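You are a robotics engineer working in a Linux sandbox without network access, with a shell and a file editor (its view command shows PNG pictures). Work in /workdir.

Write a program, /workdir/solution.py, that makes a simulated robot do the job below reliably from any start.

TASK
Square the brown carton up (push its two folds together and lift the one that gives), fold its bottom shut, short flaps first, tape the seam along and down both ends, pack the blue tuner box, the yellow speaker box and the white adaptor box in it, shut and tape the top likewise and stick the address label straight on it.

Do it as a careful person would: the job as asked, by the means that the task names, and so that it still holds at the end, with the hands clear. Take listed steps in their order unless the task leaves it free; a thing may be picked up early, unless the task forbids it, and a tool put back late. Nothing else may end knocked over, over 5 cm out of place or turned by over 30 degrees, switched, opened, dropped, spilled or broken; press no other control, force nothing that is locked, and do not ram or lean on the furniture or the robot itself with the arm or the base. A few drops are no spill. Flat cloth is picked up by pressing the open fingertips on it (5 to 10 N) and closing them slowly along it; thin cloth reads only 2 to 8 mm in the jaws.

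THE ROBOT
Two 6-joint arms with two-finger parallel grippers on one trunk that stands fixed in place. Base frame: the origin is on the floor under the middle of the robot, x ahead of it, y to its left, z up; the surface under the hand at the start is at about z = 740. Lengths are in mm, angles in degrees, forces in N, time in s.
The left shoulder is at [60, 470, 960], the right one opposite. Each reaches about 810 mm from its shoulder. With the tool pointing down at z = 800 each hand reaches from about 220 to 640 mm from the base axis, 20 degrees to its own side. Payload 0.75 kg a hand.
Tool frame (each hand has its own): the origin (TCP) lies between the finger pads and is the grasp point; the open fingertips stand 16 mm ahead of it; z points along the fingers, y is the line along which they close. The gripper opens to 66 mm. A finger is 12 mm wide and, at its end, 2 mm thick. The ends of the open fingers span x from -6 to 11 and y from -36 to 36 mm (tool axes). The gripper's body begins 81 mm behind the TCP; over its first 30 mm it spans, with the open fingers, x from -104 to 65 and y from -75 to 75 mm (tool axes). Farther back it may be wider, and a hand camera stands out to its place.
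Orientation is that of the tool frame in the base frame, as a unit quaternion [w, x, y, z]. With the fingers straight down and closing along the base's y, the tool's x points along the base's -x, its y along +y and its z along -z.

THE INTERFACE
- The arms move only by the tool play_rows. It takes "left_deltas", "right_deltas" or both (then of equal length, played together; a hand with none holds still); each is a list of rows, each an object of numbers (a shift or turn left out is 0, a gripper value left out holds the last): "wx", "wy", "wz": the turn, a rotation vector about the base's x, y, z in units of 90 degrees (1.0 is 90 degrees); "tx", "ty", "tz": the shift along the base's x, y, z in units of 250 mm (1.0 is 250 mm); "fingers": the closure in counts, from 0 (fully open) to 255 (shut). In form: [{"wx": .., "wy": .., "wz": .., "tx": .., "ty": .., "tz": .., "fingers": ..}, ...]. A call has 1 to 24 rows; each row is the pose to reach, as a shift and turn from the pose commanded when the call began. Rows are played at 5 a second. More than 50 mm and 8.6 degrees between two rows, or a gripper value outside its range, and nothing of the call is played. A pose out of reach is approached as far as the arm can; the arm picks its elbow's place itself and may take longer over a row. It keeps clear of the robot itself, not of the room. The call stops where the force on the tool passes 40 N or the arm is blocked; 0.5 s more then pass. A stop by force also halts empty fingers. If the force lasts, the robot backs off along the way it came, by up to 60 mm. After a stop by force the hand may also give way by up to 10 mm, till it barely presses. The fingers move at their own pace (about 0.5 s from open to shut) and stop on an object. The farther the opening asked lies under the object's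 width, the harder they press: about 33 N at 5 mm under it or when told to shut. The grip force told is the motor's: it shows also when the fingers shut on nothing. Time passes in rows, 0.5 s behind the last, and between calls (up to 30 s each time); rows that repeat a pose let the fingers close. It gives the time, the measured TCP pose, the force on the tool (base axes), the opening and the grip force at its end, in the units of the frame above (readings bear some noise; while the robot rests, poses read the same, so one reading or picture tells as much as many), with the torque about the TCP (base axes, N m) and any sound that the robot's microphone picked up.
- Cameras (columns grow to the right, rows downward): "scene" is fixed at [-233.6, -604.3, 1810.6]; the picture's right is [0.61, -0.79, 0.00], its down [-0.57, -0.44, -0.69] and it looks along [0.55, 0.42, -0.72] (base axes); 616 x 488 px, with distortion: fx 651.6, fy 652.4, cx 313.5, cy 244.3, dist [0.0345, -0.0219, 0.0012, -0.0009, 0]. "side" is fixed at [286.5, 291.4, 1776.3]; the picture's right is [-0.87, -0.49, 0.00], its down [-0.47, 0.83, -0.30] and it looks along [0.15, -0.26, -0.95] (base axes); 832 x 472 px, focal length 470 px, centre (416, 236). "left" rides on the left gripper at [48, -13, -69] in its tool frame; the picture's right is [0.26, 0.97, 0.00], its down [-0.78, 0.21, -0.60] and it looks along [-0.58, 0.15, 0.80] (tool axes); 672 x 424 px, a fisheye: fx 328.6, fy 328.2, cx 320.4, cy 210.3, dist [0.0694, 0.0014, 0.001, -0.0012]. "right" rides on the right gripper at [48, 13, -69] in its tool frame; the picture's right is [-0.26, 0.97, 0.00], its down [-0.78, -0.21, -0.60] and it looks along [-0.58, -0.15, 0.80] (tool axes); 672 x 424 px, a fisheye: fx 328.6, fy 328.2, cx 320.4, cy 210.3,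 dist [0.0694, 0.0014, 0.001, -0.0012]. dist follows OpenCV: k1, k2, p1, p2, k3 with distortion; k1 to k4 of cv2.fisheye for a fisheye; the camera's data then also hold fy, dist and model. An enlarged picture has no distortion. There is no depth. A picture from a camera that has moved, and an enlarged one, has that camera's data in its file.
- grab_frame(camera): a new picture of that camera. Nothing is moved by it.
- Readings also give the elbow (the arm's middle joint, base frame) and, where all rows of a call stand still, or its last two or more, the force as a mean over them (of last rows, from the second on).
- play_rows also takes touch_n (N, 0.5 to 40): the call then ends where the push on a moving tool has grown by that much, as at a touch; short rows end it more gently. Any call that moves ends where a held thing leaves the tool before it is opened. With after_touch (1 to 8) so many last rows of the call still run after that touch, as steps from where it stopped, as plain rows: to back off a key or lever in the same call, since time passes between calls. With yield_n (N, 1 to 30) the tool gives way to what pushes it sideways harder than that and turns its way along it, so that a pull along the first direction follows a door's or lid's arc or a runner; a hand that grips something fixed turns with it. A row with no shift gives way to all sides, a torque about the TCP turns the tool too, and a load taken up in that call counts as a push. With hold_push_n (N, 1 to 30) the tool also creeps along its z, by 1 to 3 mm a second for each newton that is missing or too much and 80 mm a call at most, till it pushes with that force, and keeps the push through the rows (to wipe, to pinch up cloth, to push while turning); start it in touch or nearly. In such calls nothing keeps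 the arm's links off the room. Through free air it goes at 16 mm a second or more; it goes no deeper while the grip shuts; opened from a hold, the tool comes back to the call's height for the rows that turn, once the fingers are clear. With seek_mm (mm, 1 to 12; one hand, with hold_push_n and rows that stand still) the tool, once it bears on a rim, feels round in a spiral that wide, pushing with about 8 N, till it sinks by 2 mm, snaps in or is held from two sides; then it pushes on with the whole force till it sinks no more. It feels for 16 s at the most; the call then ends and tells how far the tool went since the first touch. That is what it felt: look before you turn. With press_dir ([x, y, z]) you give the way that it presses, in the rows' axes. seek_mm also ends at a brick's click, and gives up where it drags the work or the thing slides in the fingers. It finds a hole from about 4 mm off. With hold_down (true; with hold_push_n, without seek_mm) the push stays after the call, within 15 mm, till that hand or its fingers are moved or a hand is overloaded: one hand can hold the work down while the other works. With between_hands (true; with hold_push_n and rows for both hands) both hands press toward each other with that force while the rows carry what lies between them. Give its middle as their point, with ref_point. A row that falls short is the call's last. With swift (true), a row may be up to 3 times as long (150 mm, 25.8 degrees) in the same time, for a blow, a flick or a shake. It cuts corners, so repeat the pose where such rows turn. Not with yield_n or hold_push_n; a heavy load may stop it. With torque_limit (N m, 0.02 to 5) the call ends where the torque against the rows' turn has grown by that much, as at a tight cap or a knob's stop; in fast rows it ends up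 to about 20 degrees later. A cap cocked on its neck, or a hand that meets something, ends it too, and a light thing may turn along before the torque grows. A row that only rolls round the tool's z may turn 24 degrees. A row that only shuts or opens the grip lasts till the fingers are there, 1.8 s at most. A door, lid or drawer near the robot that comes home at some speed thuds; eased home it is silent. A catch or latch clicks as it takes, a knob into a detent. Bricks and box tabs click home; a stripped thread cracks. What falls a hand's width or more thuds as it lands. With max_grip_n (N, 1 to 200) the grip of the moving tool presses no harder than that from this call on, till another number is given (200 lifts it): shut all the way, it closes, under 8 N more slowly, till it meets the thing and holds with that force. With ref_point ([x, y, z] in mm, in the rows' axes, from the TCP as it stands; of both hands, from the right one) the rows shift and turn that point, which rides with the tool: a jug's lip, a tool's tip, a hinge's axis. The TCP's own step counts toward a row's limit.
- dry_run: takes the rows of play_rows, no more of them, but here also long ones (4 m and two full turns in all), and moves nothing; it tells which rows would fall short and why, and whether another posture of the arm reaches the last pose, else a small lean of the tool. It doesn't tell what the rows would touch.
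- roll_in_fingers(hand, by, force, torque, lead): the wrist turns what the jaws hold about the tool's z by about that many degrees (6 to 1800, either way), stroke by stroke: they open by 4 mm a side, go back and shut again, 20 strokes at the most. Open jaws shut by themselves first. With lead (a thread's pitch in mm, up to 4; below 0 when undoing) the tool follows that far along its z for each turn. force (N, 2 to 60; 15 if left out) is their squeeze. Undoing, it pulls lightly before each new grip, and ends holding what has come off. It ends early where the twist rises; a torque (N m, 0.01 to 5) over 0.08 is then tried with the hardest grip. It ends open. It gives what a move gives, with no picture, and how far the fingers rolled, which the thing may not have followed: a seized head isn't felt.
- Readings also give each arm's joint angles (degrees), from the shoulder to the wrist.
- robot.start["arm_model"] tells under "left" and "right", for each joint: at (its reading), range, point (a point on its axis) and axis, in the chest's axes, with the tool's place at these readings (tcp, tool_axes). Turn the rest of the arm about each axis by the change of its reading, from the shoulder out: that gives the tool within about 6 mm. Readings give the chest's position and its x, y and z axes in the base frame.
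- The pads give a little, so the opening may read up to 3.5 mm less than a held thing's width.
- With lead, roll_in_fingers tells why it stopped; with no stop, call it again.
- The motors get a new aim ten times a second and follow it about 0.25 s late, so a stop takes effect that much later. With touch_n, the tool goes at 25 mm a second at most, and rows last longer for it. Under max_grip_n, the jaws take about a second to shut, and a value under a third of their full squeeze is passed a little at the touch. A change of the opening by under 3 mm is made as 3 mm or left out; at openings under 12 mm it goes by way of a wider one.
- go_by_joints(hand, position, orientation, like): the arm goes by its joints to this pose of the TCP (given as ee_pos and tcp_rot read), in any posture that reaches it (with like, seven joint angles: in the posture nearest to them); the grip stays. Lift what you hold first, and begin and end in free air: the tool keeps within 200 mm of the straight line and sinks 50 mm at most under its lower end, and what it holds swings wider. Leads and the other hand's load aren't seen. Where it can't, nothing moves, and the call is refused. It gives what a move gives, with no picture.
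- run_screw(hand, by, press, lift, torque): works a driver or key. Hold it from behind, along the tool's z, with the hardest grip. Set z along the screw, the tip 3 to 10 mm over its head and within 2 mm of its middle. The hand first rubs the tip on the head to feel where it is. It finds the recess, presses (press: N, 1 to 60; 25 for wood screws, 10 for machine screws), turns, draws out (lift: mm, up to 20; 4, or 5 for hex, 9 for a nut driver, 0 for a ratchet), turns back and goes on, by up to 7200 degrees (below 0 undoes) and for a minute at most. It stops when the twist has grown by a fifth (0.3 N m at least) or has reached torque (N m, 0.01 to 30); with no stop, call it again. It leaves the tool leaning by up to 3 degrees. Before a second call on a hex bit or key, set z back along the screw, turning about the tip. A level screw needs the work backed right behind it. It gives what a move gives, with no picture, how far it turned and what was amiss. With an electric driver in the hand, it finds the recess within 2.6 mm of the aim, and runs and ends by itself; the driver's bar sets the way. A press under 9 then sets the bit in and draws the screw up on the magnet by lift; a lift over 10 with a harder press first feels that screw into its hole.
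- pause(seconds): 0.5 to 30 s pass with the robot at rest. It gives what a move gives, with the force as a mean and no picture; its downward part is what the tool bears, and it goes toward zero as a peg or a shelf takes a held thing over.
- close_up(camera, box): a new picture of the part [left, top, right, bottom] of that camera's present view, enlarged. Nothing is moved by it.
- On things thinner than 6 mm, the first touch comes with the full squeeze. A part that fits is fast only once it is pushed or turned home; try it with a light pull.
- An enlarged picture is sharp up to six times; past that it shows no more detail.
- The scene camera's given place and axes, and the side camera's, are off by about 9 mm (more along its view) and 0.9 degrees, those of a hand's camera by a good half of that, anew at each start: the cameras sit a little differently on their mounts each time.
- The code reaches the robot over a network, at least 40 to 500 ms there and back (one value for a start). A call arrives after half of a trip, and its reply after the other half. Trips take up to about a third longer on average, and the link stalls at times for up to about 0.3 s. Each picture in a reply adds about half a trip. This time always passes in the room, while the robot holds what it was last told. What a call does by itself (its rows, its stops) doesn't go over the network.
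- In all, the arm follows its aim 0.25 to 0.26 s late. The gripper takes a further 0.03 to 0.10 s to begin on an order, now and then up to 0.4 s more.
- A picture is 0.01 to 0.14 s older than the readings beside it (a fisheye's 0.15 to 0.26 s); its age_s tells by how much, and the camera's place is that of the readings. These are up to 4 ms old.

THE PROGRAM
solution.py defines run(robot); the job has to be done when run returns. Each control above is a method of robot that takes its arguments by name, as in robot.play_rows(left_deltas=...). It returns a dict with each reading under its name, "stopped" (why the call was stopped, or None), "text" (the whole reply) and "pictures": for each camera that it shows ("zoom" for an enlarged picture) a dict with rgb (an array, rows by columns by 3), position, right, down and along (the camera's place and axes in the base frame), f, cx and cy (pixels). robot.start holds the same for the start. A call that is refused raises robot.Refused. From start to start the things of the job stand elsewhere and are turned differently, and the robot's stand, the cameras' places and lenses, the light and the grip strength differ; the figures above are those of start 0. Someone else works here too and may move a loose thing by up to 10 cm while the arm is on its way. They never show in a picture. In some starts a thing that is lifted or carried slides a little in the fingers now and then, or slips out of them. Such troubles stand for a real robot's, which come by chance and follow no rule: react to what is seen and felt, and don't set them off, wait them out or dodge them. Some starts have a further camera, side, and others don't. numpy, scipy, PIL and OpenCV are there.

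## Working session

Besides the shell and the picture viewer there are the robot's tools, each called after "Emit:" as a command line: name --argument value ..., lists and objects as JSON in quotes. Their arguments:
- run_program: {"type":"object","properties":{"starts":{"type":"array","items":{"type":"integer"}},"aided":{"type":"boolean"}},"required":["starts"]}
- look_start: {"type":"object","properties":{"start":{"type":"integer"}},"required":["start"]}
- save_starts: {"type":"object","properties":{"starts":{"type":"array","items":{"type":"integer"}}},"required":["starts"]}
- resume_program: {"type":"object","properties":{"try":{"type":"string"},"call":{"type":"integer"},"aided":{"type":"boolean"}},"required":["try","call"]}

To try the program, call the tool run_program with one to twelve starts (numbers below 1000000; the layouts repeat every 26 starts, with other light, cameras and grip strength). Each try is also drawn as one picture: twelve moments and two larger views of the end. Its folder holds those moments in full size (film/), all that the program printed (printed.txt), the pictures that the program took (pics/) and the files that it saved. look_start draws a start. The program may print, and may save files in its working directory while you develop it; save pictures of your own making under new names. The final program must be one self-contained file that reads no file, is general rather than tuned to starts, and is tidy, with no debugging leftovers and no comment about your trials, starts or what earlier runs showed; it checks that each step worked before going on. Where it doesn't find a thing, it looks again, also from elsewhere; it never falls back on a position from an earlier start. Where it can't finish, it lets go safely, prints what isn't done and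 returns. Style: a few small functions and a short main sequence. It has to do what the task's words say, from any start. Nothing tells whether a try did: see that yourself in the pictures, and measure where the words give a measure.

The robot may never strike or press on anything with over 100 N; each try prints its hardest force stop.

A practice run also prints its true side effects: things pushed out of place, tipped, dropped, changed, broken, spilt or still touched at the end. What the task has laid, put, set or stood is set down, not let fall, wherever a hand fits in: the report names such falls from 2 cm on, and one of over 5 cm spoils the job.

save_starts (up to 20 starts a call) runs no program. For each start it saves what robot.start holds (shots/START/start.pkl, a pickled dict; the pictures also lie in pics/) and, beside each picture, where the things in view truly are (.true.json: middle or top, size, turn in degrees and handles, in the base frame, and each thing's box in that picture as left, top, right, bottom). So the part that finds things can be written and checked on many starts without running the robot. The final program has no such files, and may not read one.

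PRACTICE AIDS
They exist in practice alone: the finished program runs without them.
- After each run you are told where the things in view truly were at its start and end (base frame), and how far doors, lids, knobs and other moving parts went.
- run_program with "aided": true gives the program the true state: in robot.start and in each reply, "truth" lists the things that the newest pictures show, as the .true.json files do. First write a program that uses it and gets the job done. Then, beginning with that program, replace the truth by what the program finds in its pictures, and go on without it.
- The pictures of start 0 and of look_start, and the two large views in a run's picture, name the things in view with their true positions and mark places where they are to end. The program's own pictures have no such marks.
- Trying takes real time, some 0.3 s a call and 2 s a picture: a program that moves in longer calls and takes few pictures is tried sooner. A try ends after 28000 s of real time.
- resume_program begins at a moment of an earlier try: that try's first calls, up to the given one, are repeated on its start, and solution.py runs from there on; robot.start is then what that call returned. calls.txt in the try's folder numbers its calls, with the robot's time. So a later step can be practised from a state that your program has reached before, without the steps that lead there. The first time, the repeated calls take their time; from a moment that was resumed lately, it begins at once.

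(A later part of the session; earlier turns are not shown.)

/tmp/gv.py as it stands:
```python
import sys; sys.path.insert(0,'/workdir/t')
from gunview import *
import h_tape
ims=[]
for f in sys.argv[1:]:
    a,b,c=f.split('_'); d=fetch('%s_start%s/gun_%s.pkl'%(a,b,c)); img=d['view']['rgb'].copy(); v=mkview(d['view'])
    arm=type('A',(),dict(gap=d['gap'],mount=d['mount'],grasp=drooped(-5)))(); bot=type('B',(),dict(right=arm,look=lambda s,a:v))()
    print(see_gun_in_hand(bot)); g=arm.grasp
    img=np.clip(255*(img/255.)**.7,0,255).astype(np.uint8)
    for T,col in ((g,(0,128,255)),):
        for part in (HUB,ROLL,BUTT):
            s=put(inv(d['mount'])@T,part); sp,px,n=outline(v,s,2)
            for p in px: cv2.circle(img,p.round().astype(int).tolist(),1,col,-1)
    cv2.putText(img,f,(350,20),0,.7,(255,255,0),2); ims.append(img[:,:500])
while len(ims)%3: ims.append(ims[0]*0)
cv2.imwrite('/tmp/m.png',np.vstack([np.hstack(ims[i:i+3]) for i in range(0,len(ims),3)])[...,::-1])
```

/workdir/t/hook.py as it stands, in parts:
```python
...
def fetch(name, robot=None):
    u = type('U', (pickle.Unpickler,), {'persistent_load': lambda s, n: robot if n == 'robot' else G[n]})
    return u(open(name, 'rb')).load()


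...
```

```bash
cd /workdir; cat t/guntest.py t/gv.py t/hyp.py t/load.py
```

```text
import sys,time; sys.path.insert(0,'/workdir/t')
from gunview import *
import h_tape
from multiprocessing import Pool
def seq(run):
    arm=type('A',(),dict(grasp=drooped(0)))(); out=[]
    for f in sorted(glob.glob(run+'/gun_*.pkl')):
        d=fetch(f[len('/workdir/runs/'):]); v=mkview(d['view'])
        if 'lay' in d['where'] or d['gap']>22.3 or d['true'] is None or droop_of(d['true'])>20: continue
        arm.gap,arm.mount=d['gap'],d['mount']; bot=type('B',(),dict(right=arm,look=lambda s,a:v))()
        res=[]; h_tape.fit=lambda *a,**k:(res.append(fit(*a,**k)),res[-1])[1]
        ok=see_gun_in_hand(bot); g=arm.grasp; T=d['true']
        out.append('%s:%.0f%+.0f x%.0f z%.0f f%.0f/%.0f%s'%(f[-7:-4],droop_of(T),droop_of(g)-droop_of(T),*inv(g)[[0,2],3],100*res[0][1],100*res[1][1],'' if ok else '?'))
    return run[14:]+' '+' | '.join(out)
if __name__=='__main__':
    for r in Pool(2).map(seq,sorted(sum([glob.glob('/workdir/runs/%s*'%a) for a in sys.argv[1:]],[]))): print(r)
"""gv.py RUN/CALL ...: in-hand views with the true gun's outline -> /tmp/m.png"""
import sys; sys.path.insert(0,'/workdir/t')
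from hyp import *
ims=[]
for a in sys.argv[1:]:
    run,n=a.split('/'); d=fetch('%s/gun_%03d.pkl'%(run,int(n))); ims.append(d['view']['rgb'].copy())
while len(ims)%2: ims.append(ims[0]*0)
im=np.vstack([np.hstack(ims[i:i+2]) for i in range(0,len(ims),2)])
cv2.imwrite('/tmp/m.png',cv2.resize(im,None,fx=.8,fy=.8,interpolation=cv2.INTER_AREA)[...,::-1])
"""Found shares of the expected and the former state on saved finds."""
import sys; sys.path.insert(0,'/workdir/t')
from load import *
def unslim(d):
    v=View.__new__(View); v.arm=type('A',(),dict(cast=d['cast'],name=d['arm']))(); v.lens,v.frame,v.rgb,v.clear=d['lens'],d['frame'],d['rgb'].astype(np.float32),d['clear'].astype(np.float32); return v
if __name__=='__main__':
  for run in sys.argv[1:]:
    prev=None; out=[]
    for f in sorted(glob.glob('/workdir/runs/%s/find_*.pkl'%run)):
        d=fetch(f[14:])
        if d['before'].name!='carton': continue
        views=[unslim(v) for v in d['views']]; give=d['options'].get('give',())
        if 'tape/see' in d['where']: prev=copy.deepcopy(d['before']); prev.angles[[1,3]]=50
        if prev is not None and len(views)==2:
            a=locate(d['before'],views,*(24,(-6,0,6),8),give); b=locate(prev,views,*(24,(-6,0,6),8),give)
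            out.append('%s %.2f/%.2f %s'%(d['where'].split('/')[0].replace('fold_','')[:9],a[2],b[2],'' if b[2]<a[2]-.1 else str(b[1][:5].round().astype(int)).replace('  ',' ')))
        prev=d['after']
    print(run,' | '.join(out))
"""Offline access to a pickled bot: from load import *; bot = state('057_start10', 2)"""
import sys, glob, os, pickle, importlib
os.environ['OMP_NUM_THREADS']='1'
sys.path.insert(0,'/workdir/p')
MODS=[importlib.import_module(os.path.basename(f)[:-3]) for f in sorted(glob.glob('/workdir/p/[a-z]_*.py'))]
globals().update({k:v for k,v in vars(MODS[-1]).items() if not k.startswith('__')})
np.set_printoptions(precision=1,suppress=True,linewidth=200)
class U(pickle.Unpickler):
    def persistent_load(s,n): return None if n=='robot' else globals()[n]
    def find_class(s,m,n):
        return globals()[n] if n in ('Bot','Arm','Thing','View') else super().find_class(m,n)
def fetch(p): return U(open('/workdir/runs/'+p,'rb')).load()
def state(run,i): return fetch('%s/step_%d.pkl'%(run,i))[0]
def trace(arm,poses,bend=1):
    q=np.array([0,0,90,0,90*bend,0.]); 
    for T in poses:
        for s in (np.linspace(0,1,9)[1:] if T is not poses[0] else [1]):
            n=arm.ik(blend(arm.fk(q),T,s) if s<1 else T,q); q=q if n is None else n
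        print('  far%.0f'%norm(put(T,-HAND*Z)-arm.shoulder) if n is None else '  '+str(q.round().astype(int)), put(T,TIP*Z))
```

```bash
cd /workdir && cut -c1-190 runs/069_start31/log.txt | sed -e 's/ q\[[^]]*\]//' | head -140
```

```text
RESUMED /workdir/runs/068_start31 6 off 0.00
== 6 tape from call 157 t 0
  #158 t372 hold_shut/travel l tip[342 7 1030] e[-1 -1 0][0 0 0] gap65.9  
  #159 t375 run_tape/hold_shut l tip[343 4 943] e[0 -3 13][-1 -1 0] gap65.9  
  #160 t376 run_tape/hold_shut l tip[342 7 933] e[-1 0 3][0 -1 0] gap65.0 P[0 0 -12]  
  #161 t378 run_tape/travel r tip[309 -190 1176] e[-2 0 2][0 0 0] gap65.9  
FIND #162 tape/run_tape carton at [404 -27 877] yaw 57.4 moved [1 4 0][0 0 0] [88 88 88 88 88 0] found 0.95 cpu 0.5 | true-est [-5 -10 0] rot [-0.3 -0.7 -1.3] res 0 wall [88] b:90 94 90 94 t
  #163 t382 take_gun/travel r tip[472 -529 972] e[-1 -1 2][0 0 0] gap65.9  
FIND #164 run_tape/take_gun tape gun at [533 -524 777] yaw 1.2 moved [2 3 0][0 0 -1] [] found 0.76 cpu 0.2 | 
  #165 t386 take_gun/travel r tip[486 -537 903] e[0 1 0][0 0 0] gap51.8  
  #166 t390 take_gun/travel r tip[489 -542 846] e[0 0 0][0 0 0] gap51.8  
FIND #167 take_gun/confirm tape gun at [551 -526 777] yaw 1.5 moved [18 -1 0][0 0 0] [] found 0.72 cpu 0.2 | true-est [-34 -11 -1] yaw -1.5 tilt 0
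  #168 t393 confirm/travel r tip[496 -535 911] e[1 0 1][0 0 0] gap65.9  
  #169 t397 confirm/travel r tip[493 -527 972] e[0 -1 1][0 0 0] gap65.9  
FIND #170 take_gun/confirm tape gun at [533 -524 777] yaw 1.3 moved [-18 1 0][0 0 0] [] found 0.78 cpu 0.2 | 
  #171 t401 confirm/travel r tip[497 -536 901] e[1 0 0][0 0 0] gap51.8  
  #172 t404 confirm/travel r tip[489 -542 846] e[1 0 0][0 0 0] gap51.8  
  #173 t406 run_tape/take_gun r tip[490 -542 801] e[1 0 0][0 0 0] gap51.8  
  #174 t408 run_tape/take_gun r tip[489 -542 757] e[0 0 1][0 0 0] gap51.8  
  #175 t410 take_gun/grip r tip[489 -542 756] e[0 0 0][0 0 0] gap21.8  
  #176 t411 run_tape/take_gun r tip[489 -542 784] e[1 0 -2][0 0 0] gap21.8  
  #177 t416 run_tape/take_gun r tip[488 -542 1052] e[0 0 -4][0 0 0] gap21.8  
  #178 t420 run_tape/take_gun r tip[405 -467 1069] e[1 -1 -1][0 0 0] gap21.8  
  #179 t425 run_tape/take_gun r tip[315 -425 1039] e[1 0 -1][0 0 0] gap21.8  
  #180 t428 bend_over/travel r tip[459 -398 1173] e[-1 2 -3][0 0 0] gap21.8  
  #181 t430 take_gun/bend_over r tip[472 -397 1252] e[0 0 -2][0 0 0] gap21.8  
  #182 t431 take_gun/bend_over r tip[470 -397 1281] e[1 1 -4][0 1 0] gap22.1  
  #183 t433 take_gun/bend_over r tip[459 -398 1321] e[0 2 -3][0 1 0] gap21.8  
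  #184 t434 run_tape/level_gun r tip[463 -399 1290] e[0 0 1][0 0 0] gap21.8  
  #185 t436 level_gun/grip r tip[463 -399 1290] e[0 0 1][0 0 0] gap21.8  
  #186 t437 level_gun/grip r tip[463 -399 1290] e[0 0 1][0 0 0] gap21.8  
GUN #189 run_tape/level_gun tcp in gun [-56.  -27.1  -8.8] droop -13.7 twist -0.7 roller [187.1  22.6 -57.1] (est [190.9  35.8 -42.8])
    roller in carton [-277.2 -220.5  159.6] True
  #190 t442 tape_first_end/travel r tip[589 -130 1207] e[0 0 -3][0 0 0] gap21.8  
GUN #193 run_tape/tape_first_end tcp in gun [-54.9 -19.7 -11.1] droop -13.3 twist -0.8 roller [186.   29.8 -57.8] (est [190.4  35.2 -40.6])
    roller in carton [ -15.8 -180.3   78.8] True
  #194 t446 tape_first_end/roll r tip[580 -126 1083] e[0 -1 0][0 0 0] gap21.8  
  #195 t448 tape_end/roll r tip[573 -121 1083] e[0 0 0][0 0 0] gap21.8  
  #196 t449 tape_end/roll r tip[566 -115 1084] e[0 2 0][0 0 0] gap21.8 P[-3 2 0] rip 
  #197 t451 tape_end/roll r tip[565 -115 1084] e[-1 2 1][0 -1 0] gap25.0 P[-5 3 0]  
  #198 t453 tape_end/roll r tip[565 -113 1114] e[-1 4 -4][-1 -1 0] gap25.9 P[-5 3 0] rip 
  #199 t455 tape_first_end/roll r tip[562 -111 1118] e[-1 4 -2][0 1 1] gap21.8 P[0 0 0]  
  #200 t457 tape_first_end/roll r tip[559 -111 1161] e[1 0 -1][0 0 0] gap21.8  
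GUN #203 run_tape/tape_first_end tcp in gun [-61.1 -19.3  -8.5] droop -13.7 twist -1.3 roller [192.5  28.2 -58.1] (est [190.4  35.2 -40.6])
    roller in carton [ -17.  -146.7   27.3] False
  #204 t459 tape_top/roll r tip[534 -95 1156] e[2 0 -2][0 0 0] gap21.8  
  #205 t460 tape_top/roll r tip[532 -96 1149] e[0 -1 5][1 -1 0] gap21.8 P[0 0 -9] rip 
  #206 t463 tape_top/roll r tip[499 -75 1148] e[-1 -1 4][0 0 0] gap21.8 P[-1 1 -9] rip 
  #207 t465 tape_top/roll r tip[447 -42 1147] e[-2 -1 4][0 0 0] gap21.8 P[-1 1 -9] rip 
GUN #210 run_tape/tape_top tcp in gun [-61.1 -19.7  -6. ] droop -13.6 twist -0.3 roller [192.6  31.5 -55.5] (est [190.4  35.2 -40.6])
    roller in carton [-14.9 -11.6  13.2] False
  #211 t467 run_tape/tape_top l tip[310 32 976] e[-1 0 1][-1 0 0] gap65.9  
  #212 t471 tape_top/travel l tip[351 58 1022] e[0 1 0][0 0 0] gap0.0  
  #213 t474 tape_top/travel l tip[421 38 969] e[0 0 -1][0 0 0] gap0.0  
  #214 t476 run_tape/tape_top l tip[421 37 935] e[-1 0 5][-1 0 0] gap0.0 P[0 0 -14]  
  #215 t480 tape_top/roll r tip[329 33 1148] e[-3 -1 3][0 0 1] gap21.8 P[-1 1 -9] rip,rip,rip 
  #216 t484 tape_last_end/roll r tip[280 67 1144] e[0 0 -1][0 1 0] gap21.8  
  #217 t487 tape_last_end/roll r tip[220 107 1118] e[1 1 -1][0 1 0] gap21.8  
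  #218 t490 tape_last_end/roll r tip[181 129 1073] e[-1 0 -1][0 2 0] gap21.8  
GUN #221 run_tape/tape_last_end tcp in gun [-61.8 -21.    1.4] droop -14.7 twist -0.1 roller [194.   30.6 -52. ] (est [190.4  35.2 -40.6])
    roller in carton [-12.5 139.1 -14.7] False
  #222 t492 tape_end/roll r tip[176 133 1070] e[0 0 1][1 1 0] gap21.8  
  #223 t493 tape_end/roll r tip[186 128 1069] e[4 -2 0][1 1 0] gap23.4 P[3 -2 0]  
  #224 t495 tape_end/roll r tip[189 127 1069] e[6 -2 0][1 2 0] gap27.2 P[5 -3 0] rip 
  #225 t497 tape_end/roll r tip[188 128 1038] e[5 -1 -1][1 3 0] gap28.5 P[5 -3 0] rip 
  #226 t500 tape_last_end/roll r tip[237 95 1084] e[5 -2 7][0 -1 0] gap28.8 P[5 -3 0] snap 
  #227 t502 tape_last_end/roll r tip[211 110 1070] e[0 -1 -2][0 1 0] gap25.9  
  #228 t504 tape_last_end/roll r tip[189 124 1073] e[0 -1 0][0 1 0] gap25.9  
  #229 t506 run_tape/tape_last_end r tip[187 126 1155] e[-2 1 -2][0 1 1] gap25.9  
  #230 t508 run_tape/tape_last_end r tip[188 123 1265] e[1 1 0][0 1 0] gap23.0  
  #231 t510 tape/run_tape l tip[422 39 972] e[0 1 2][0 0 0] gap0.0  
  #232 t515 run_tape/travel l tip[368 470 1080] e[-1 0 1][0 0 0] gap65.9  
  #233 t519 bend_over/travel r tip[443 -141 1329] e[0 1 1][0 0 0] gap23.0  
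  #234 t523 bend_over/travel r tip[461 -402 1324] e[2 -2 0][0 0 0] gap22.1  
  #235 t524 travel/bend_over r tip[472 -398 1272] e[1 -1 1][0 0 0] gap21.8  
  #236 t525 travel/bend_over r tip[471 -398 1240] e[-1 -1 0][0 0 0] gap21.8  
  #237 t527 travel/bend_over r tip[458 -401 1176] e[-1 -2 1][0 0 0] gap21.8  
  #238 t530 lay_gun/travel r tip[313 -426 1041] e[-1 -1 1][0 0 0] gap21.8  
  #239 t534 lay_gun/travel r tip[465 -468 1074] e[0 0 0][-1 0 1] gap21.8  
  #240 t538 lay_gun/travel r tip[563 -542 1024] e[-1 -1 0][0 1 0] gap21.8  
  #241 t540 run_tape/lay_gun r tip[562 -543 936] e[-1 -2 1][0 0 0] gap21.8  
  #242 t544 run_tape/lay_gun r tip[516 -544 871] e[3 -2 19][0 -2 0] gap21.8  
  #243 t547 run_tape/lay_gun r tip[479 -544 766] e[4 -1 10][0 -1 0] gap21.8  
  #244 t549 lay_gun/grip r tip[476 -543 758] e[1 -1 2][0 0 0] gap51.8  
  #245 t551 run_tape/lay_gun r tip[476 -542 857] e[1 0 1][0 0 0] gap51.8  
  #246 t554 see_carton/travel l tip[312 140 1171] e[2 0 -1][0 0 0] gap65.9  
  #247 t558 see_carton/travel r tip[468 -316 1026] e[1 1 1][0 0 0] gap65.9  
  #248 t563 see_carton/travel r tip[311 -184 1177] e[0 2 2][0 0 0] gap65.9  
FIND #250 tape/see_carton carton at [402 -28 877] yaw 56.2 moved [-2 0 0][0 0 -1] [88 87 88 90 88 0] found 0.82 0.63 cpu 1.3 | true-est [-5 -9 -1] rot [ 0.   0.  -0.8] res 0 wall [88] b:90 9
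PEEK #251  true-est [-5 -9 -1] rot [ 0.   0.  -0.8] res 0 wall [88] b:90 94 90 94 t:-0 -0 2 -
DONE t 566
```

```bash
cd /workdir && cat > t/sv.py <<'E'
"""sv.py RUN/CALL ...: own and side views of the gun in hand -> /tmp/m.png"""
import sys; sys.path.insert(0,'/workdir/t')
from hyp import *
rows=[]
for a in sys.argv[1:]:
    run,n=a.split('/'); d=fetch('%s/gun_%03d.pkl'%(run,int(n))); rows.append(np.hstack([d['view']['rgb'],d['side']['rgb']]))
im=np.vstack(rows)
cv2.imwrite('/tmp/m.png',cv2.resize(im,None,fx=.85,fy=.85,interpolation=cv2.INTER_AREA)[...,::-1])
E
python3 t/sv.py 069_start31/189 069_start31/193 069_start31/203 069_start31/210
```

```text
(no output)
```

View /tmp/m.png

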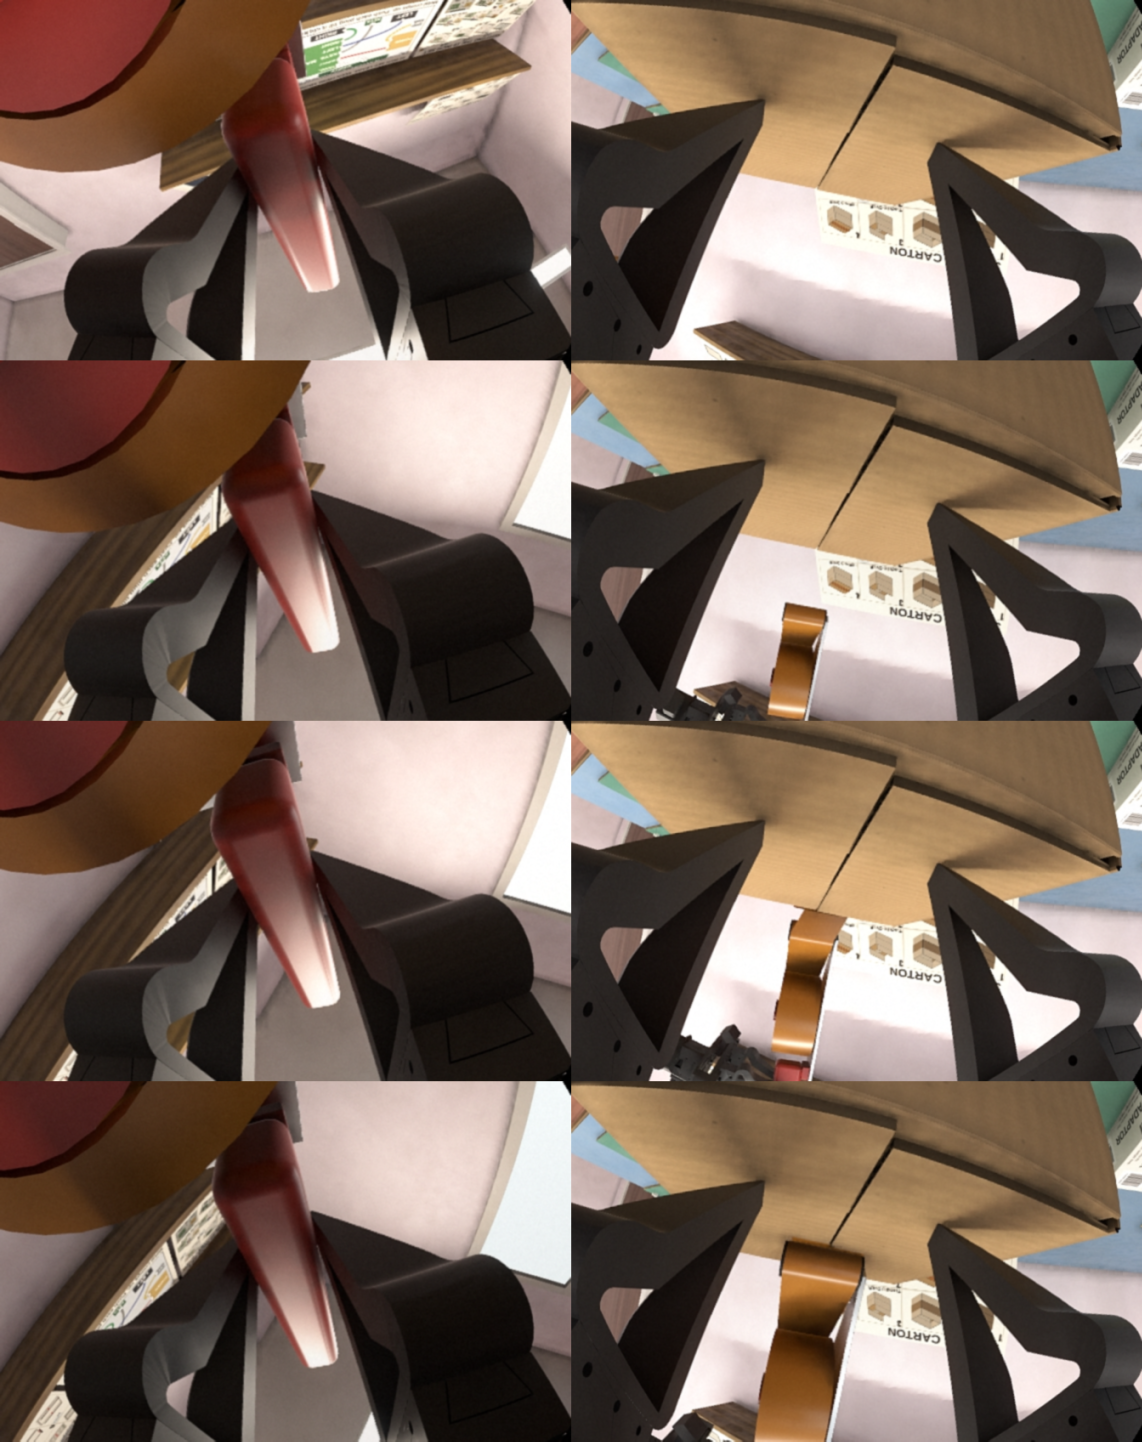

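```bash
cd /workdir && for d in runs/06[4678]*; do echo $d; grep -A1 "^GUN" $d/log.txt | grep -v "^--" | paste - - | sed -e 's/GUN #//' -e 's/run_tape\///' -e 's/tcp in gun//' -e 's/roller \[[^]]*\] (est [^)]*)//' -e 's/roller in carton//' -e 's/  */ /g' | cut -c1-110; done | head -90; grep -h "tape_top/roll" runs/068_start{27,32}/log.txt | sed -e 's/ q\[[^]]*\]//' | cut -c1-100
```

```text
runs/064_start7
170 [-52.9 -18.5 -4.5] droop -0.1 twist -8.2 	 #171 t440 r tip[366 -486 783] e[0 1 -3][0 1 1] gap21.8 q[-3 13 
173 [-58.9 -18.7 -15.8] droop 49.0 twist -1.2 	 #174 t450 r tip[340 -451 1049] e[1 0 -2][0 0 0] gap21.7 q[4 -2
176 [-52.9 -19. -3.6] droop 49.3 twist -0.7 	 #177 t459 bend_over/travel r tip[459 -400 1172] e[0 0 -3][0 0 0]
181 [-60.4 -18.2 -6.6] droop 43.9 twist 0.4 	 #182 t466 grip r tip[459 -399 1323] e[-1 1 -1][0 0 0] gap21.8 q[
183 [-49.6 -18.3 3.3] droop -14.5 twist -0.1 	 #184 t469 r tip[458 -399 1325] e[-2 1 1][0 0 0] gap21.8 q[10 -3
185 [-50.6 -18.2 3.5] droop -14.2 twist -0.2 	 #186 t472 grip r tip[458 -399 1325] e[-1 1 1][0 0 0] gap21.8 q[
187 [-50.1 -17.9 3.5] droop -14.0 twist 0.2 	 #188 t475 r tip[458 -399 1325] e[-2 1 2][0 0 0] gap21.8 q[10 -30
189 [-50. -17.9 3.6] droop -14.1 twist 0.2 	 #190 t477 grip r tip[457 -398 1326] e[-2 1 3][0 -1 0] gap21.8 q[1
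191 [-50.3 -18.8 3.4] droop -13.9 twist -0.3 	 #192 t480 r tip[457 -398 1326] e[-2 1 2][0 -1 0] gap21.8 q[10 -
193 [-50.2 -18.8 3.9] droop -13.9 twist -0.3 	 #194 t482 grip r tip[457 -399 1326] e[-2 1 2][0 -1 0] gap21.8 q
195 [-50. -18.1 4. ] droop -13.8 twist 0.2 	 #196 t485 r tip[456 -399 1328] e[-3 1 4][0 -1 0] gap21.8 q[10 -30
197 [-51. -18. 3.6] droop -14.6 twist 0.3 	 #198 t488 grip r tip[457 -399 1327] e[-2 0 3][0 -1 0] gap21.8 q[10
199 [-50.5 -18.2 3.8] droop -13.8 twist 0.4 	 #200 t491 r tip[457 -399 1327] e[-2 0 3][0 -1 0] gap21.8 q[10 -3
201 [-50.3 -18.2 3.3] droop -14.4 twist 0.5 	 #202 t493 grip r tip[456 -400 1328] e[-3 0 4][0 -1 0] gap21.7 q[
203 [-51.4 -18.2 4. ] droop -14.6 twist 0.4 	DONE t 495
runs/066_start3
185 tape/level_gun [-48.2 -9.5 -2.9] droop -5.6 twist -0.4 	 [-232.4 -237.4 169.8] True
188 tape/tape_first_end [-48.3 -5.6 2.1] droop -5.2 twist -0.2 	 [ 4.7 -165.8 78. ] True
190 tape/tape_first_end [-48.9 -4.9 2.6] droop -5.6 twist -0.7 	 [ 5. -143.3 -40.6] axis [-57.3 0. 0.4] wanted
192 tape_first_end/tape_end [-50.2 -5.5 2.5] droop -5.9 twist -0.3 	 [ 3.5 -132.6 -41.9] axis [-57.3 -0.2 0.7]
194 tape_first_end/tape_end [-50.3 -5.4 1.8] droop -5.7 twist -2.7 	 [ 3.1 -125.9 -42.9] axis [-57.3 0.2 0.7] 
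196 tape_first_end/tape_end [-52.7 -4.8 2.4] droop -4.8 twist -14.2 	 [ 5.5 -126.3 -46. ] axis [-57.3 0. 0. ] 
198 tape_first_end/tape_end [-52.4 -4.4 1.9] droop -4.6 twist -18.9 	 [ 6.1 -127.7 -14.8] axis [-57.3 0.1 0.2]
200 tape/tape_first_end [-57. -5.4 2.5] droop -5.2 twist -0.4 	 [ 6.2 -125.1 -13.9] axis [-57.3 -0.2 0.2] want
202 tape/tape_first_end [-55.9 -5.6 1.6] droop -4.7 twist -0.3 	 [ 5.1 -129.2 25.2] axis [-57.3 0. -0.4] wante
204 tape/tape_first_end [-55.9 -5.2 1.3] droop -4.4 twist -0.7 	 [ 6. -130.1 24.9] True
206 tape/tape_top [-56. -6. 0.9] droop -4.5 twist -0.8 	 [ 5. -101.8 30.5] axis [-57.3 0.1 -0.2] wanted (-109,
208 tape/tape_top [-55.7 -5.1 1.1] droop -4.9 twist -0.8 	 [ 3.2 -101.8 13.2] axis [-57.3 0. 0.3] wanted (-109
210 tape/tape_top [-56.4 -4.9 0.5] droop -5.3 twist -0.4 	 [ 1.6 -59.3 12.8] axis [-57.3 -0.1 0.7] wanted (-71
212 tape/tape_top [-56.9 -5.4 0.1] droop -5.3 twist -0.2 	 [-1. 1.7 13.3] axis [-57.3 -0.4 1.1] wanted (-10, 1
214 tape/tape_top [-57. -4.9 -0.3] droop -4.9 twist -0.7 	 [-0.1 0.6 12.8] True
220 tape/tape_top [-56.6 -5.3 -3.1] droop -4.5 twist -0.4 	 [ -1. 128. 13.] axis [-57.3 -0.3 -0. ] wanted (115
222 tape/tape_last_end [-55.2 -6.8 -4.1] droop -4.1 twist -0.0 	 [ 1. 155.7 12.9] axis [-57.3 -0.3 -0.5] wante
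225 tape/tape_last_end [-49.1 -10. -5.7] droop -4.1 twist 0.3 	 [ -1.6 158.2 -13. ] axis [-57.3 -1. 0.1] wante
227 tape/tape_last_end [-48.4 -10.8 -5.7] droop -4.1 twist 0.3 	 [ -1.6 158.2 -12. ] True
229 tape_last_end/tape_end [-49.5 -10.3 -4.9] droop -3.8 twist 0.3 	 [ 14.3 159.7 -14.1] axis [-57.2 -3.3 -2.1
231 tape_last_end/tape_end [-50. -11.2 -5.2] droop -4.4 twist 3.8 	 [ 14.2 148.5 -12.9] axis [-57.2 -2.4 -2. ]
233 tape_last_end/tape_end [-52.7 -10.2 -5.4] droop -2.9 twist 15.7 	 [ 19.7 148.9 -17.7] axis [-57.1 -3.7 -2.
235 tape_last_end/tape_end [-53.6 -11. -5.1] droop -2.6 twist 20.0 	 [ 20.7 148.5 -49.4] axis [-57.1 -3.7 -2.8
237 tape_last_end/tape_end [-56.4 -8.7 -5.7] droop -2.4 twist 16.6 	 [ 16.7 201.8 -48.6] axis [-57. -5. -2.5] 
239 tape_last_end/tape_end [-56.2 -9.4 -5.4] droop -2.8 twist 16.4 	 [ 18.5 173.8 -41.7] axis [-57.1 -3.8 -2.3
241 tape_last_end/tape_end [-55.8 -10.9 -5.5] droop -2.8 twist 19.5 	 [ 18.3 147. -24.7] axis [-57.1 -3.7 -2.2
243 tape_last_end/tape_end [-55.6 -11.1 -5.3] droop -3.3 twist 21.6 	 [ 18.1 145. -45.9] axis [-57.1 -3.8 -2.3
245 tape_last_end/tape_end [-58.3 -8.3 -5.8] droop -2.6 twist 17.5 	 [ 16.3 202.1 -51.2] axis [-57.1 -4.7 -2.3
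247 tape_last_end/tape_end [-58.8 -9.3 -5.7] droop -2.8 twist 16.5 	 [ 18.1 172.9 -44.7] axis [-57.1 -3.8 -2.2
249 tape_last_end/tape_end [-57.9 -10.1 -5.7] droop -2.9 twist 20.3 	 [ 18.2 144.8 -25.7] axis [-57.1 -3.5 -2.
251 tape_last_end/tape_end [-58.5 -10.6 -5.5] droop -2.8 twist 22.1 	 [ 19.8 144.9 -48.8] axis [-57.1 -4.1 -2.
253 tape_last_end/tape_end [-61.8 -9.4 -5.7] droop -3.2 twist 17.3 	 [ 14.5 201.2 -53. ] axis [-57.1 -4.4 -1.9
255 tape_last_end/tape_end [-61.2 -9.4 -5.5] droop -2.8 twist 16.7 	 [ 19.5 171.6 -47.7] axis [-57.1 -3.8 -2.2
257 tape_last_end/tape_end [-59.7 -10.6 -6.1] droop -3.0 twist 20.4 	 [ 18.6 145.4 -28.3] axis [-57.1 -3.6 -2.
259 tape_last_end/tape_end [-60.1 -10.7 -5.7] droop -2.6 twist 21.6 	 [ 20.4 140.5 -50.1] axis [-57.1 -4. -2.9
261 tape/tape_last_end [-64.1 -8. -5.2] droop -3.2 twist 20.2 	 [ 21.5 151.7 -53.4] axis [-57.1 -2. -3.9] want
263 tape/tape_last_end [-66.7 -8. -5.4] droop -3.5 twist 14.3 	 [ 14.2 196.2 -65.1] axis [-57.1 -3.7 -2.7] wan
265 tape/tape_last_end [-66. -7.4 -5.8] droop -3.6 twist 13.1 	 [ 14.3 211.9 -62.5] axis [-57.1 -3.8 -2.6] wan
runs/067_start7
184 tape/level_gun [-50.4 -17.7 2.9] droop -8.1 twist 0.1 	 [-241.8 -242.9 168.4] True
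187 tape/tape_first_end [-47.6 -18.7 1.1] droop -7.2 twist -0.1 	 [ 5.9 -179.4 78.1] True
189 tape/tape_first_end [-47.9 -18.8 0.4] droop -7.0 twist -0.1 	 [ 6. -155.1 -41.2] axis [-57.3 0.1 -0.1] wan
191 tape_first_end/tape_end [-48.3 -18.6 0.1] droop -7.2 twist 0.2 	 [ 4.5 -145.7 -42.6] axis [-57.3 0. 0.3] w
193 tape_first_end/tape_end [-48. -19.1 0.1] droop -7.1 twist -2.3 	 [ 4.8 -138.6 -42.7] axis [-57.3 0.3 0.3] 
195 tape_first_end/tape_end [-50.4 -17.5 0.2] droop -6.7 twist -13.6 	 [ 6. -137. -45.2] axis [-57.3 0.2 -0.1]
197 tape_first_end/tape_end [-50.9 -18.5 0. ] droop -6.7 twist -18.2 	 [ 6.9 -137.9 -14.1] axis [-57.3 -0.1 0.
199 tape/tape_first_end [-56.9 -19.4 0.1] droop -6.5 twist -0.6 	 [ 8.5 -140.1 -14. ] axis [-57.3 -0.1 -0.5] w
201 tape/tape_first_end [-55.3 -19.9 0.3] droop -7.3 twist -0.5 	 [ 4.8 -144. 26.1] axis [-57.3 0.1 0.3] wante
203 tape/tape_first_end [-54.4 -19.2 0.4] droop -6.4 twist -0.6 	 [ 7.7 -143.8 26.9] True
205 tape/tape_top [-56.5 -19.1 -0.3] droop -6.9 twist -0.2 	 [ 3.6 -112.1 29.1] axis [-57.3 -0. 0.3] wanted (-
207 tape/tape_top [-55.4 -18.9 0.1] droop -6.4 twist -0.1 	 [ 4.6 -112.9 13.1] axis [-57.3 0.3 0.2] wanted (-1
209 tape/tape_top [-55.3 -19.4 -0.7] droop -6.7 twist -0.0 	 [ 2.7 -70.1 13.4] axis [-57.3 -0.1 0.6] wanted (-
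211 tape/tape_top [-55.8 -20. -1.1] droop -6.8 twist -0.1 	 [ 1.4 -9.1 12.5] axis [-57.3 -0.2 0.6] wanted (-10
213 tape/tape_top [-55.8 -19.2 -1.6] droop -6.8 twist -0.1 	 [ 0.8 -8.3 12.5] True
219 tape/tape_top [-55. -20. -2.8] droop -7.1 twist 0.1 	 [ -1.6 114.7 13.2] axis [-57.3 -0.1 1. ] wanted (115
221 tape/tape_last_end [-55.1 -22. -3.4] droop -6.1 twist 0.1 	 [ 1.7 139.5 16.8] axis [-57.3 -0.2 -0.3] wante
224 tape/tape_last_end [-57.3 -22.8 -4.4] droop -6.5 twist 0.8 	 [ 0.4 143. -11.6] axis [-57.3 -0.3 0.2] wante
226 tape/tape_last_end [-56.9 -22.5 -3.6] droop -6.5 twist 0.8 	 [ 1.2 143.6 -11.6] True
228 tape_last_end/tape_end [-57.3 -22.3 -3.8] droop -6.3 twist 0.2 	 [ 0.7 143.9 -10.2] axis [-57.3 -0.5 0.2] 
230 tape_last_end/tape_end [-58.6 -21.7 -4.4] droop -6.5 twist 5.5 	 [ -0.5 139. -16.4] axis [-57.3 0.2 0.4] w
232 tape_last_end/tape_end [-60.4 -23.3 -3.6] droop -5.5 twist 16.8 	 [ 3. 138.5 -19.5] axis [-57.3 -0.8 0.1] 
234 tape_last_end/tape_end [-61.5 -22.1 -3.8] droop -6.1 twist 20.6 	 [ 1.8 136.7 -49.2] axis [-57.3 -0.3 0.2]
236 tape/tape_last_end [-60.3 -22.4 -3.4] droop -5.8 twist 21.1 	 [ 4. 145.2 -47. ] axis [-57.3 0. -0.3] wante
238 tape/tape_last_end [-61.6 -22.3 -3.6] droop -5.2 twist 12.9 	 [ 2.4 177.5 -54.9] axis [-57.3 -1.6 -0.1] wa
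240 tape/tape_last_end [-61.5 -22.1 -4.2] droop -5.2 twist 12.8 	 [ 2.1 198.9 -53.5] axis [-57.3 -1.7 -0.2] wa
runs/068_start26
runs/068_start27
173 level_gun [-47.8 -23.9 -8.6] droop -5.7 twist -0.8 	 [-252.2 -244.7 169.4] False
178 level_gun [-46.5 -23.1 -8.4] droop -5.9 twist -1.1 	 [-241.1 -259.1 209. ] False
183 level_gun [-46.1 -23.1 -8.4] droop -6.2 twist -0.8 	 [-234.9 -264.4 238.5] True
186 tape_first_end [-47.3 -23.3 -11.5] droop -6.0 twist -0.3 	 [ -4. -182.5 76. ] True
195 tape_first_end [-52.7 -23.8 -11.3] droop -4.4 twist -1.5 	 [ 1. -150.5 25.9] True
201 tape_top [-52.6 -23.7 -9.6] droop -5.3 twist -0.9 	 [ -5.2 -18.3 12.3] True
  #196 t456 tape_top/roll r tip[539 -83 1152] e[0 2 0][0 0 0] gap21.8  
  #197 t458 tape_top/roll r tip[539 -84 1136] e[0 1 -1][0 0 0] gap21.8 P[0 0 -9] rip 
  #198 t460 tape_top/roll r tip[505 -62 1136] e[-2 1 -1][0 0 0] gap21.8 P[-1 1 -9] rip 
  #199 t462 tape_top/roll r tip[456 -28 1136] e[-1 1 -1][0 0 0] gap21.8 P[-1 1 -9] rip 
  #206 t478 tape_top/roll r tip[344 52 1137] e[0 2 -2][0 0 0] gap21.8 P[-1 1 -9] rip,rip,rip 
  #542 t1229 tape_top/roll r tip[540 -82 1070] e[1 1 -1][0 0 0] gap21.8  
  #543 t1231 tape_top/roll r tip[538 -82 1057] e[0 1 0][0 0 0] gap21.8 P[0 0 -9] rip 
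  #544 t1234 tape_top/roll r tip[504 -60 1055] e[-3 3 -1][0 0 0] gap21.8 P[-1 1 -9] rip 
  #545 t1236 tape_top/roll r tip[453 -28 1055] e[-3 2 -1][0 0 0] gap21.8 P[-1 1 -9] rip 
  #551 t1250 tape_top/roll r tip[335 45 1058] e[-4 0 0][0 1 1] gap21.8 P[-1 1 -9] rip,rip,rip 
  #197 t487 tape_top/roll r tip[536 -81 1162] e[1 1 -1][0 0 0] gap21.8  
  #198 t488 tape_top/roll r tip[535 -81 1144] e[0 2 -3][0 0 0] gap21.8 P[0 0 -9] rip 
  #199 t491 tape_top/roll r tip[502 -58 1145] e[-2 2 -3][0 0 0] gap21.8 P[-1 1 -9] rip 
  #200 t493 tape_top/roll r tip[451 -24 1145] e[-2 2 -3][0 0 1] gap21.8 P[-1 1 -9] rip 
  #207 t510 tape_top/roll r tip[336 54 1148] e[-2 2 -2][0 1 0] gap21.8 P[-1 1 -9] rip,rip,rip 
  #486 t1186 tape_top/roll r tip[542 -72 1074] e[0 2 -1][0 0 0] gap21.8  
  #487 t1188 tape_top/roll r tip[542 -71 1058] e[0 2 -3][0 0 0] gap21.8 P[0 0 -9] rip 
  #488 t1190 tape_top/roll r tip[507 -51 1059] e[-2 3 -1][0 0 1] gap21.8 P[-1 1 -9] rip 
  #489 t1192 tape_top/roll r tip[455 -21 1059] e[-3 2 -1][0 0 0] gap21.8 P[-1 1 -9] rip 
  #495 t1206 tape_top/roll r tip[335 49 1062] e[-3 1 0][0 0 0] gap21.6 P[-1 1 -9] rip,rip,rip 
```

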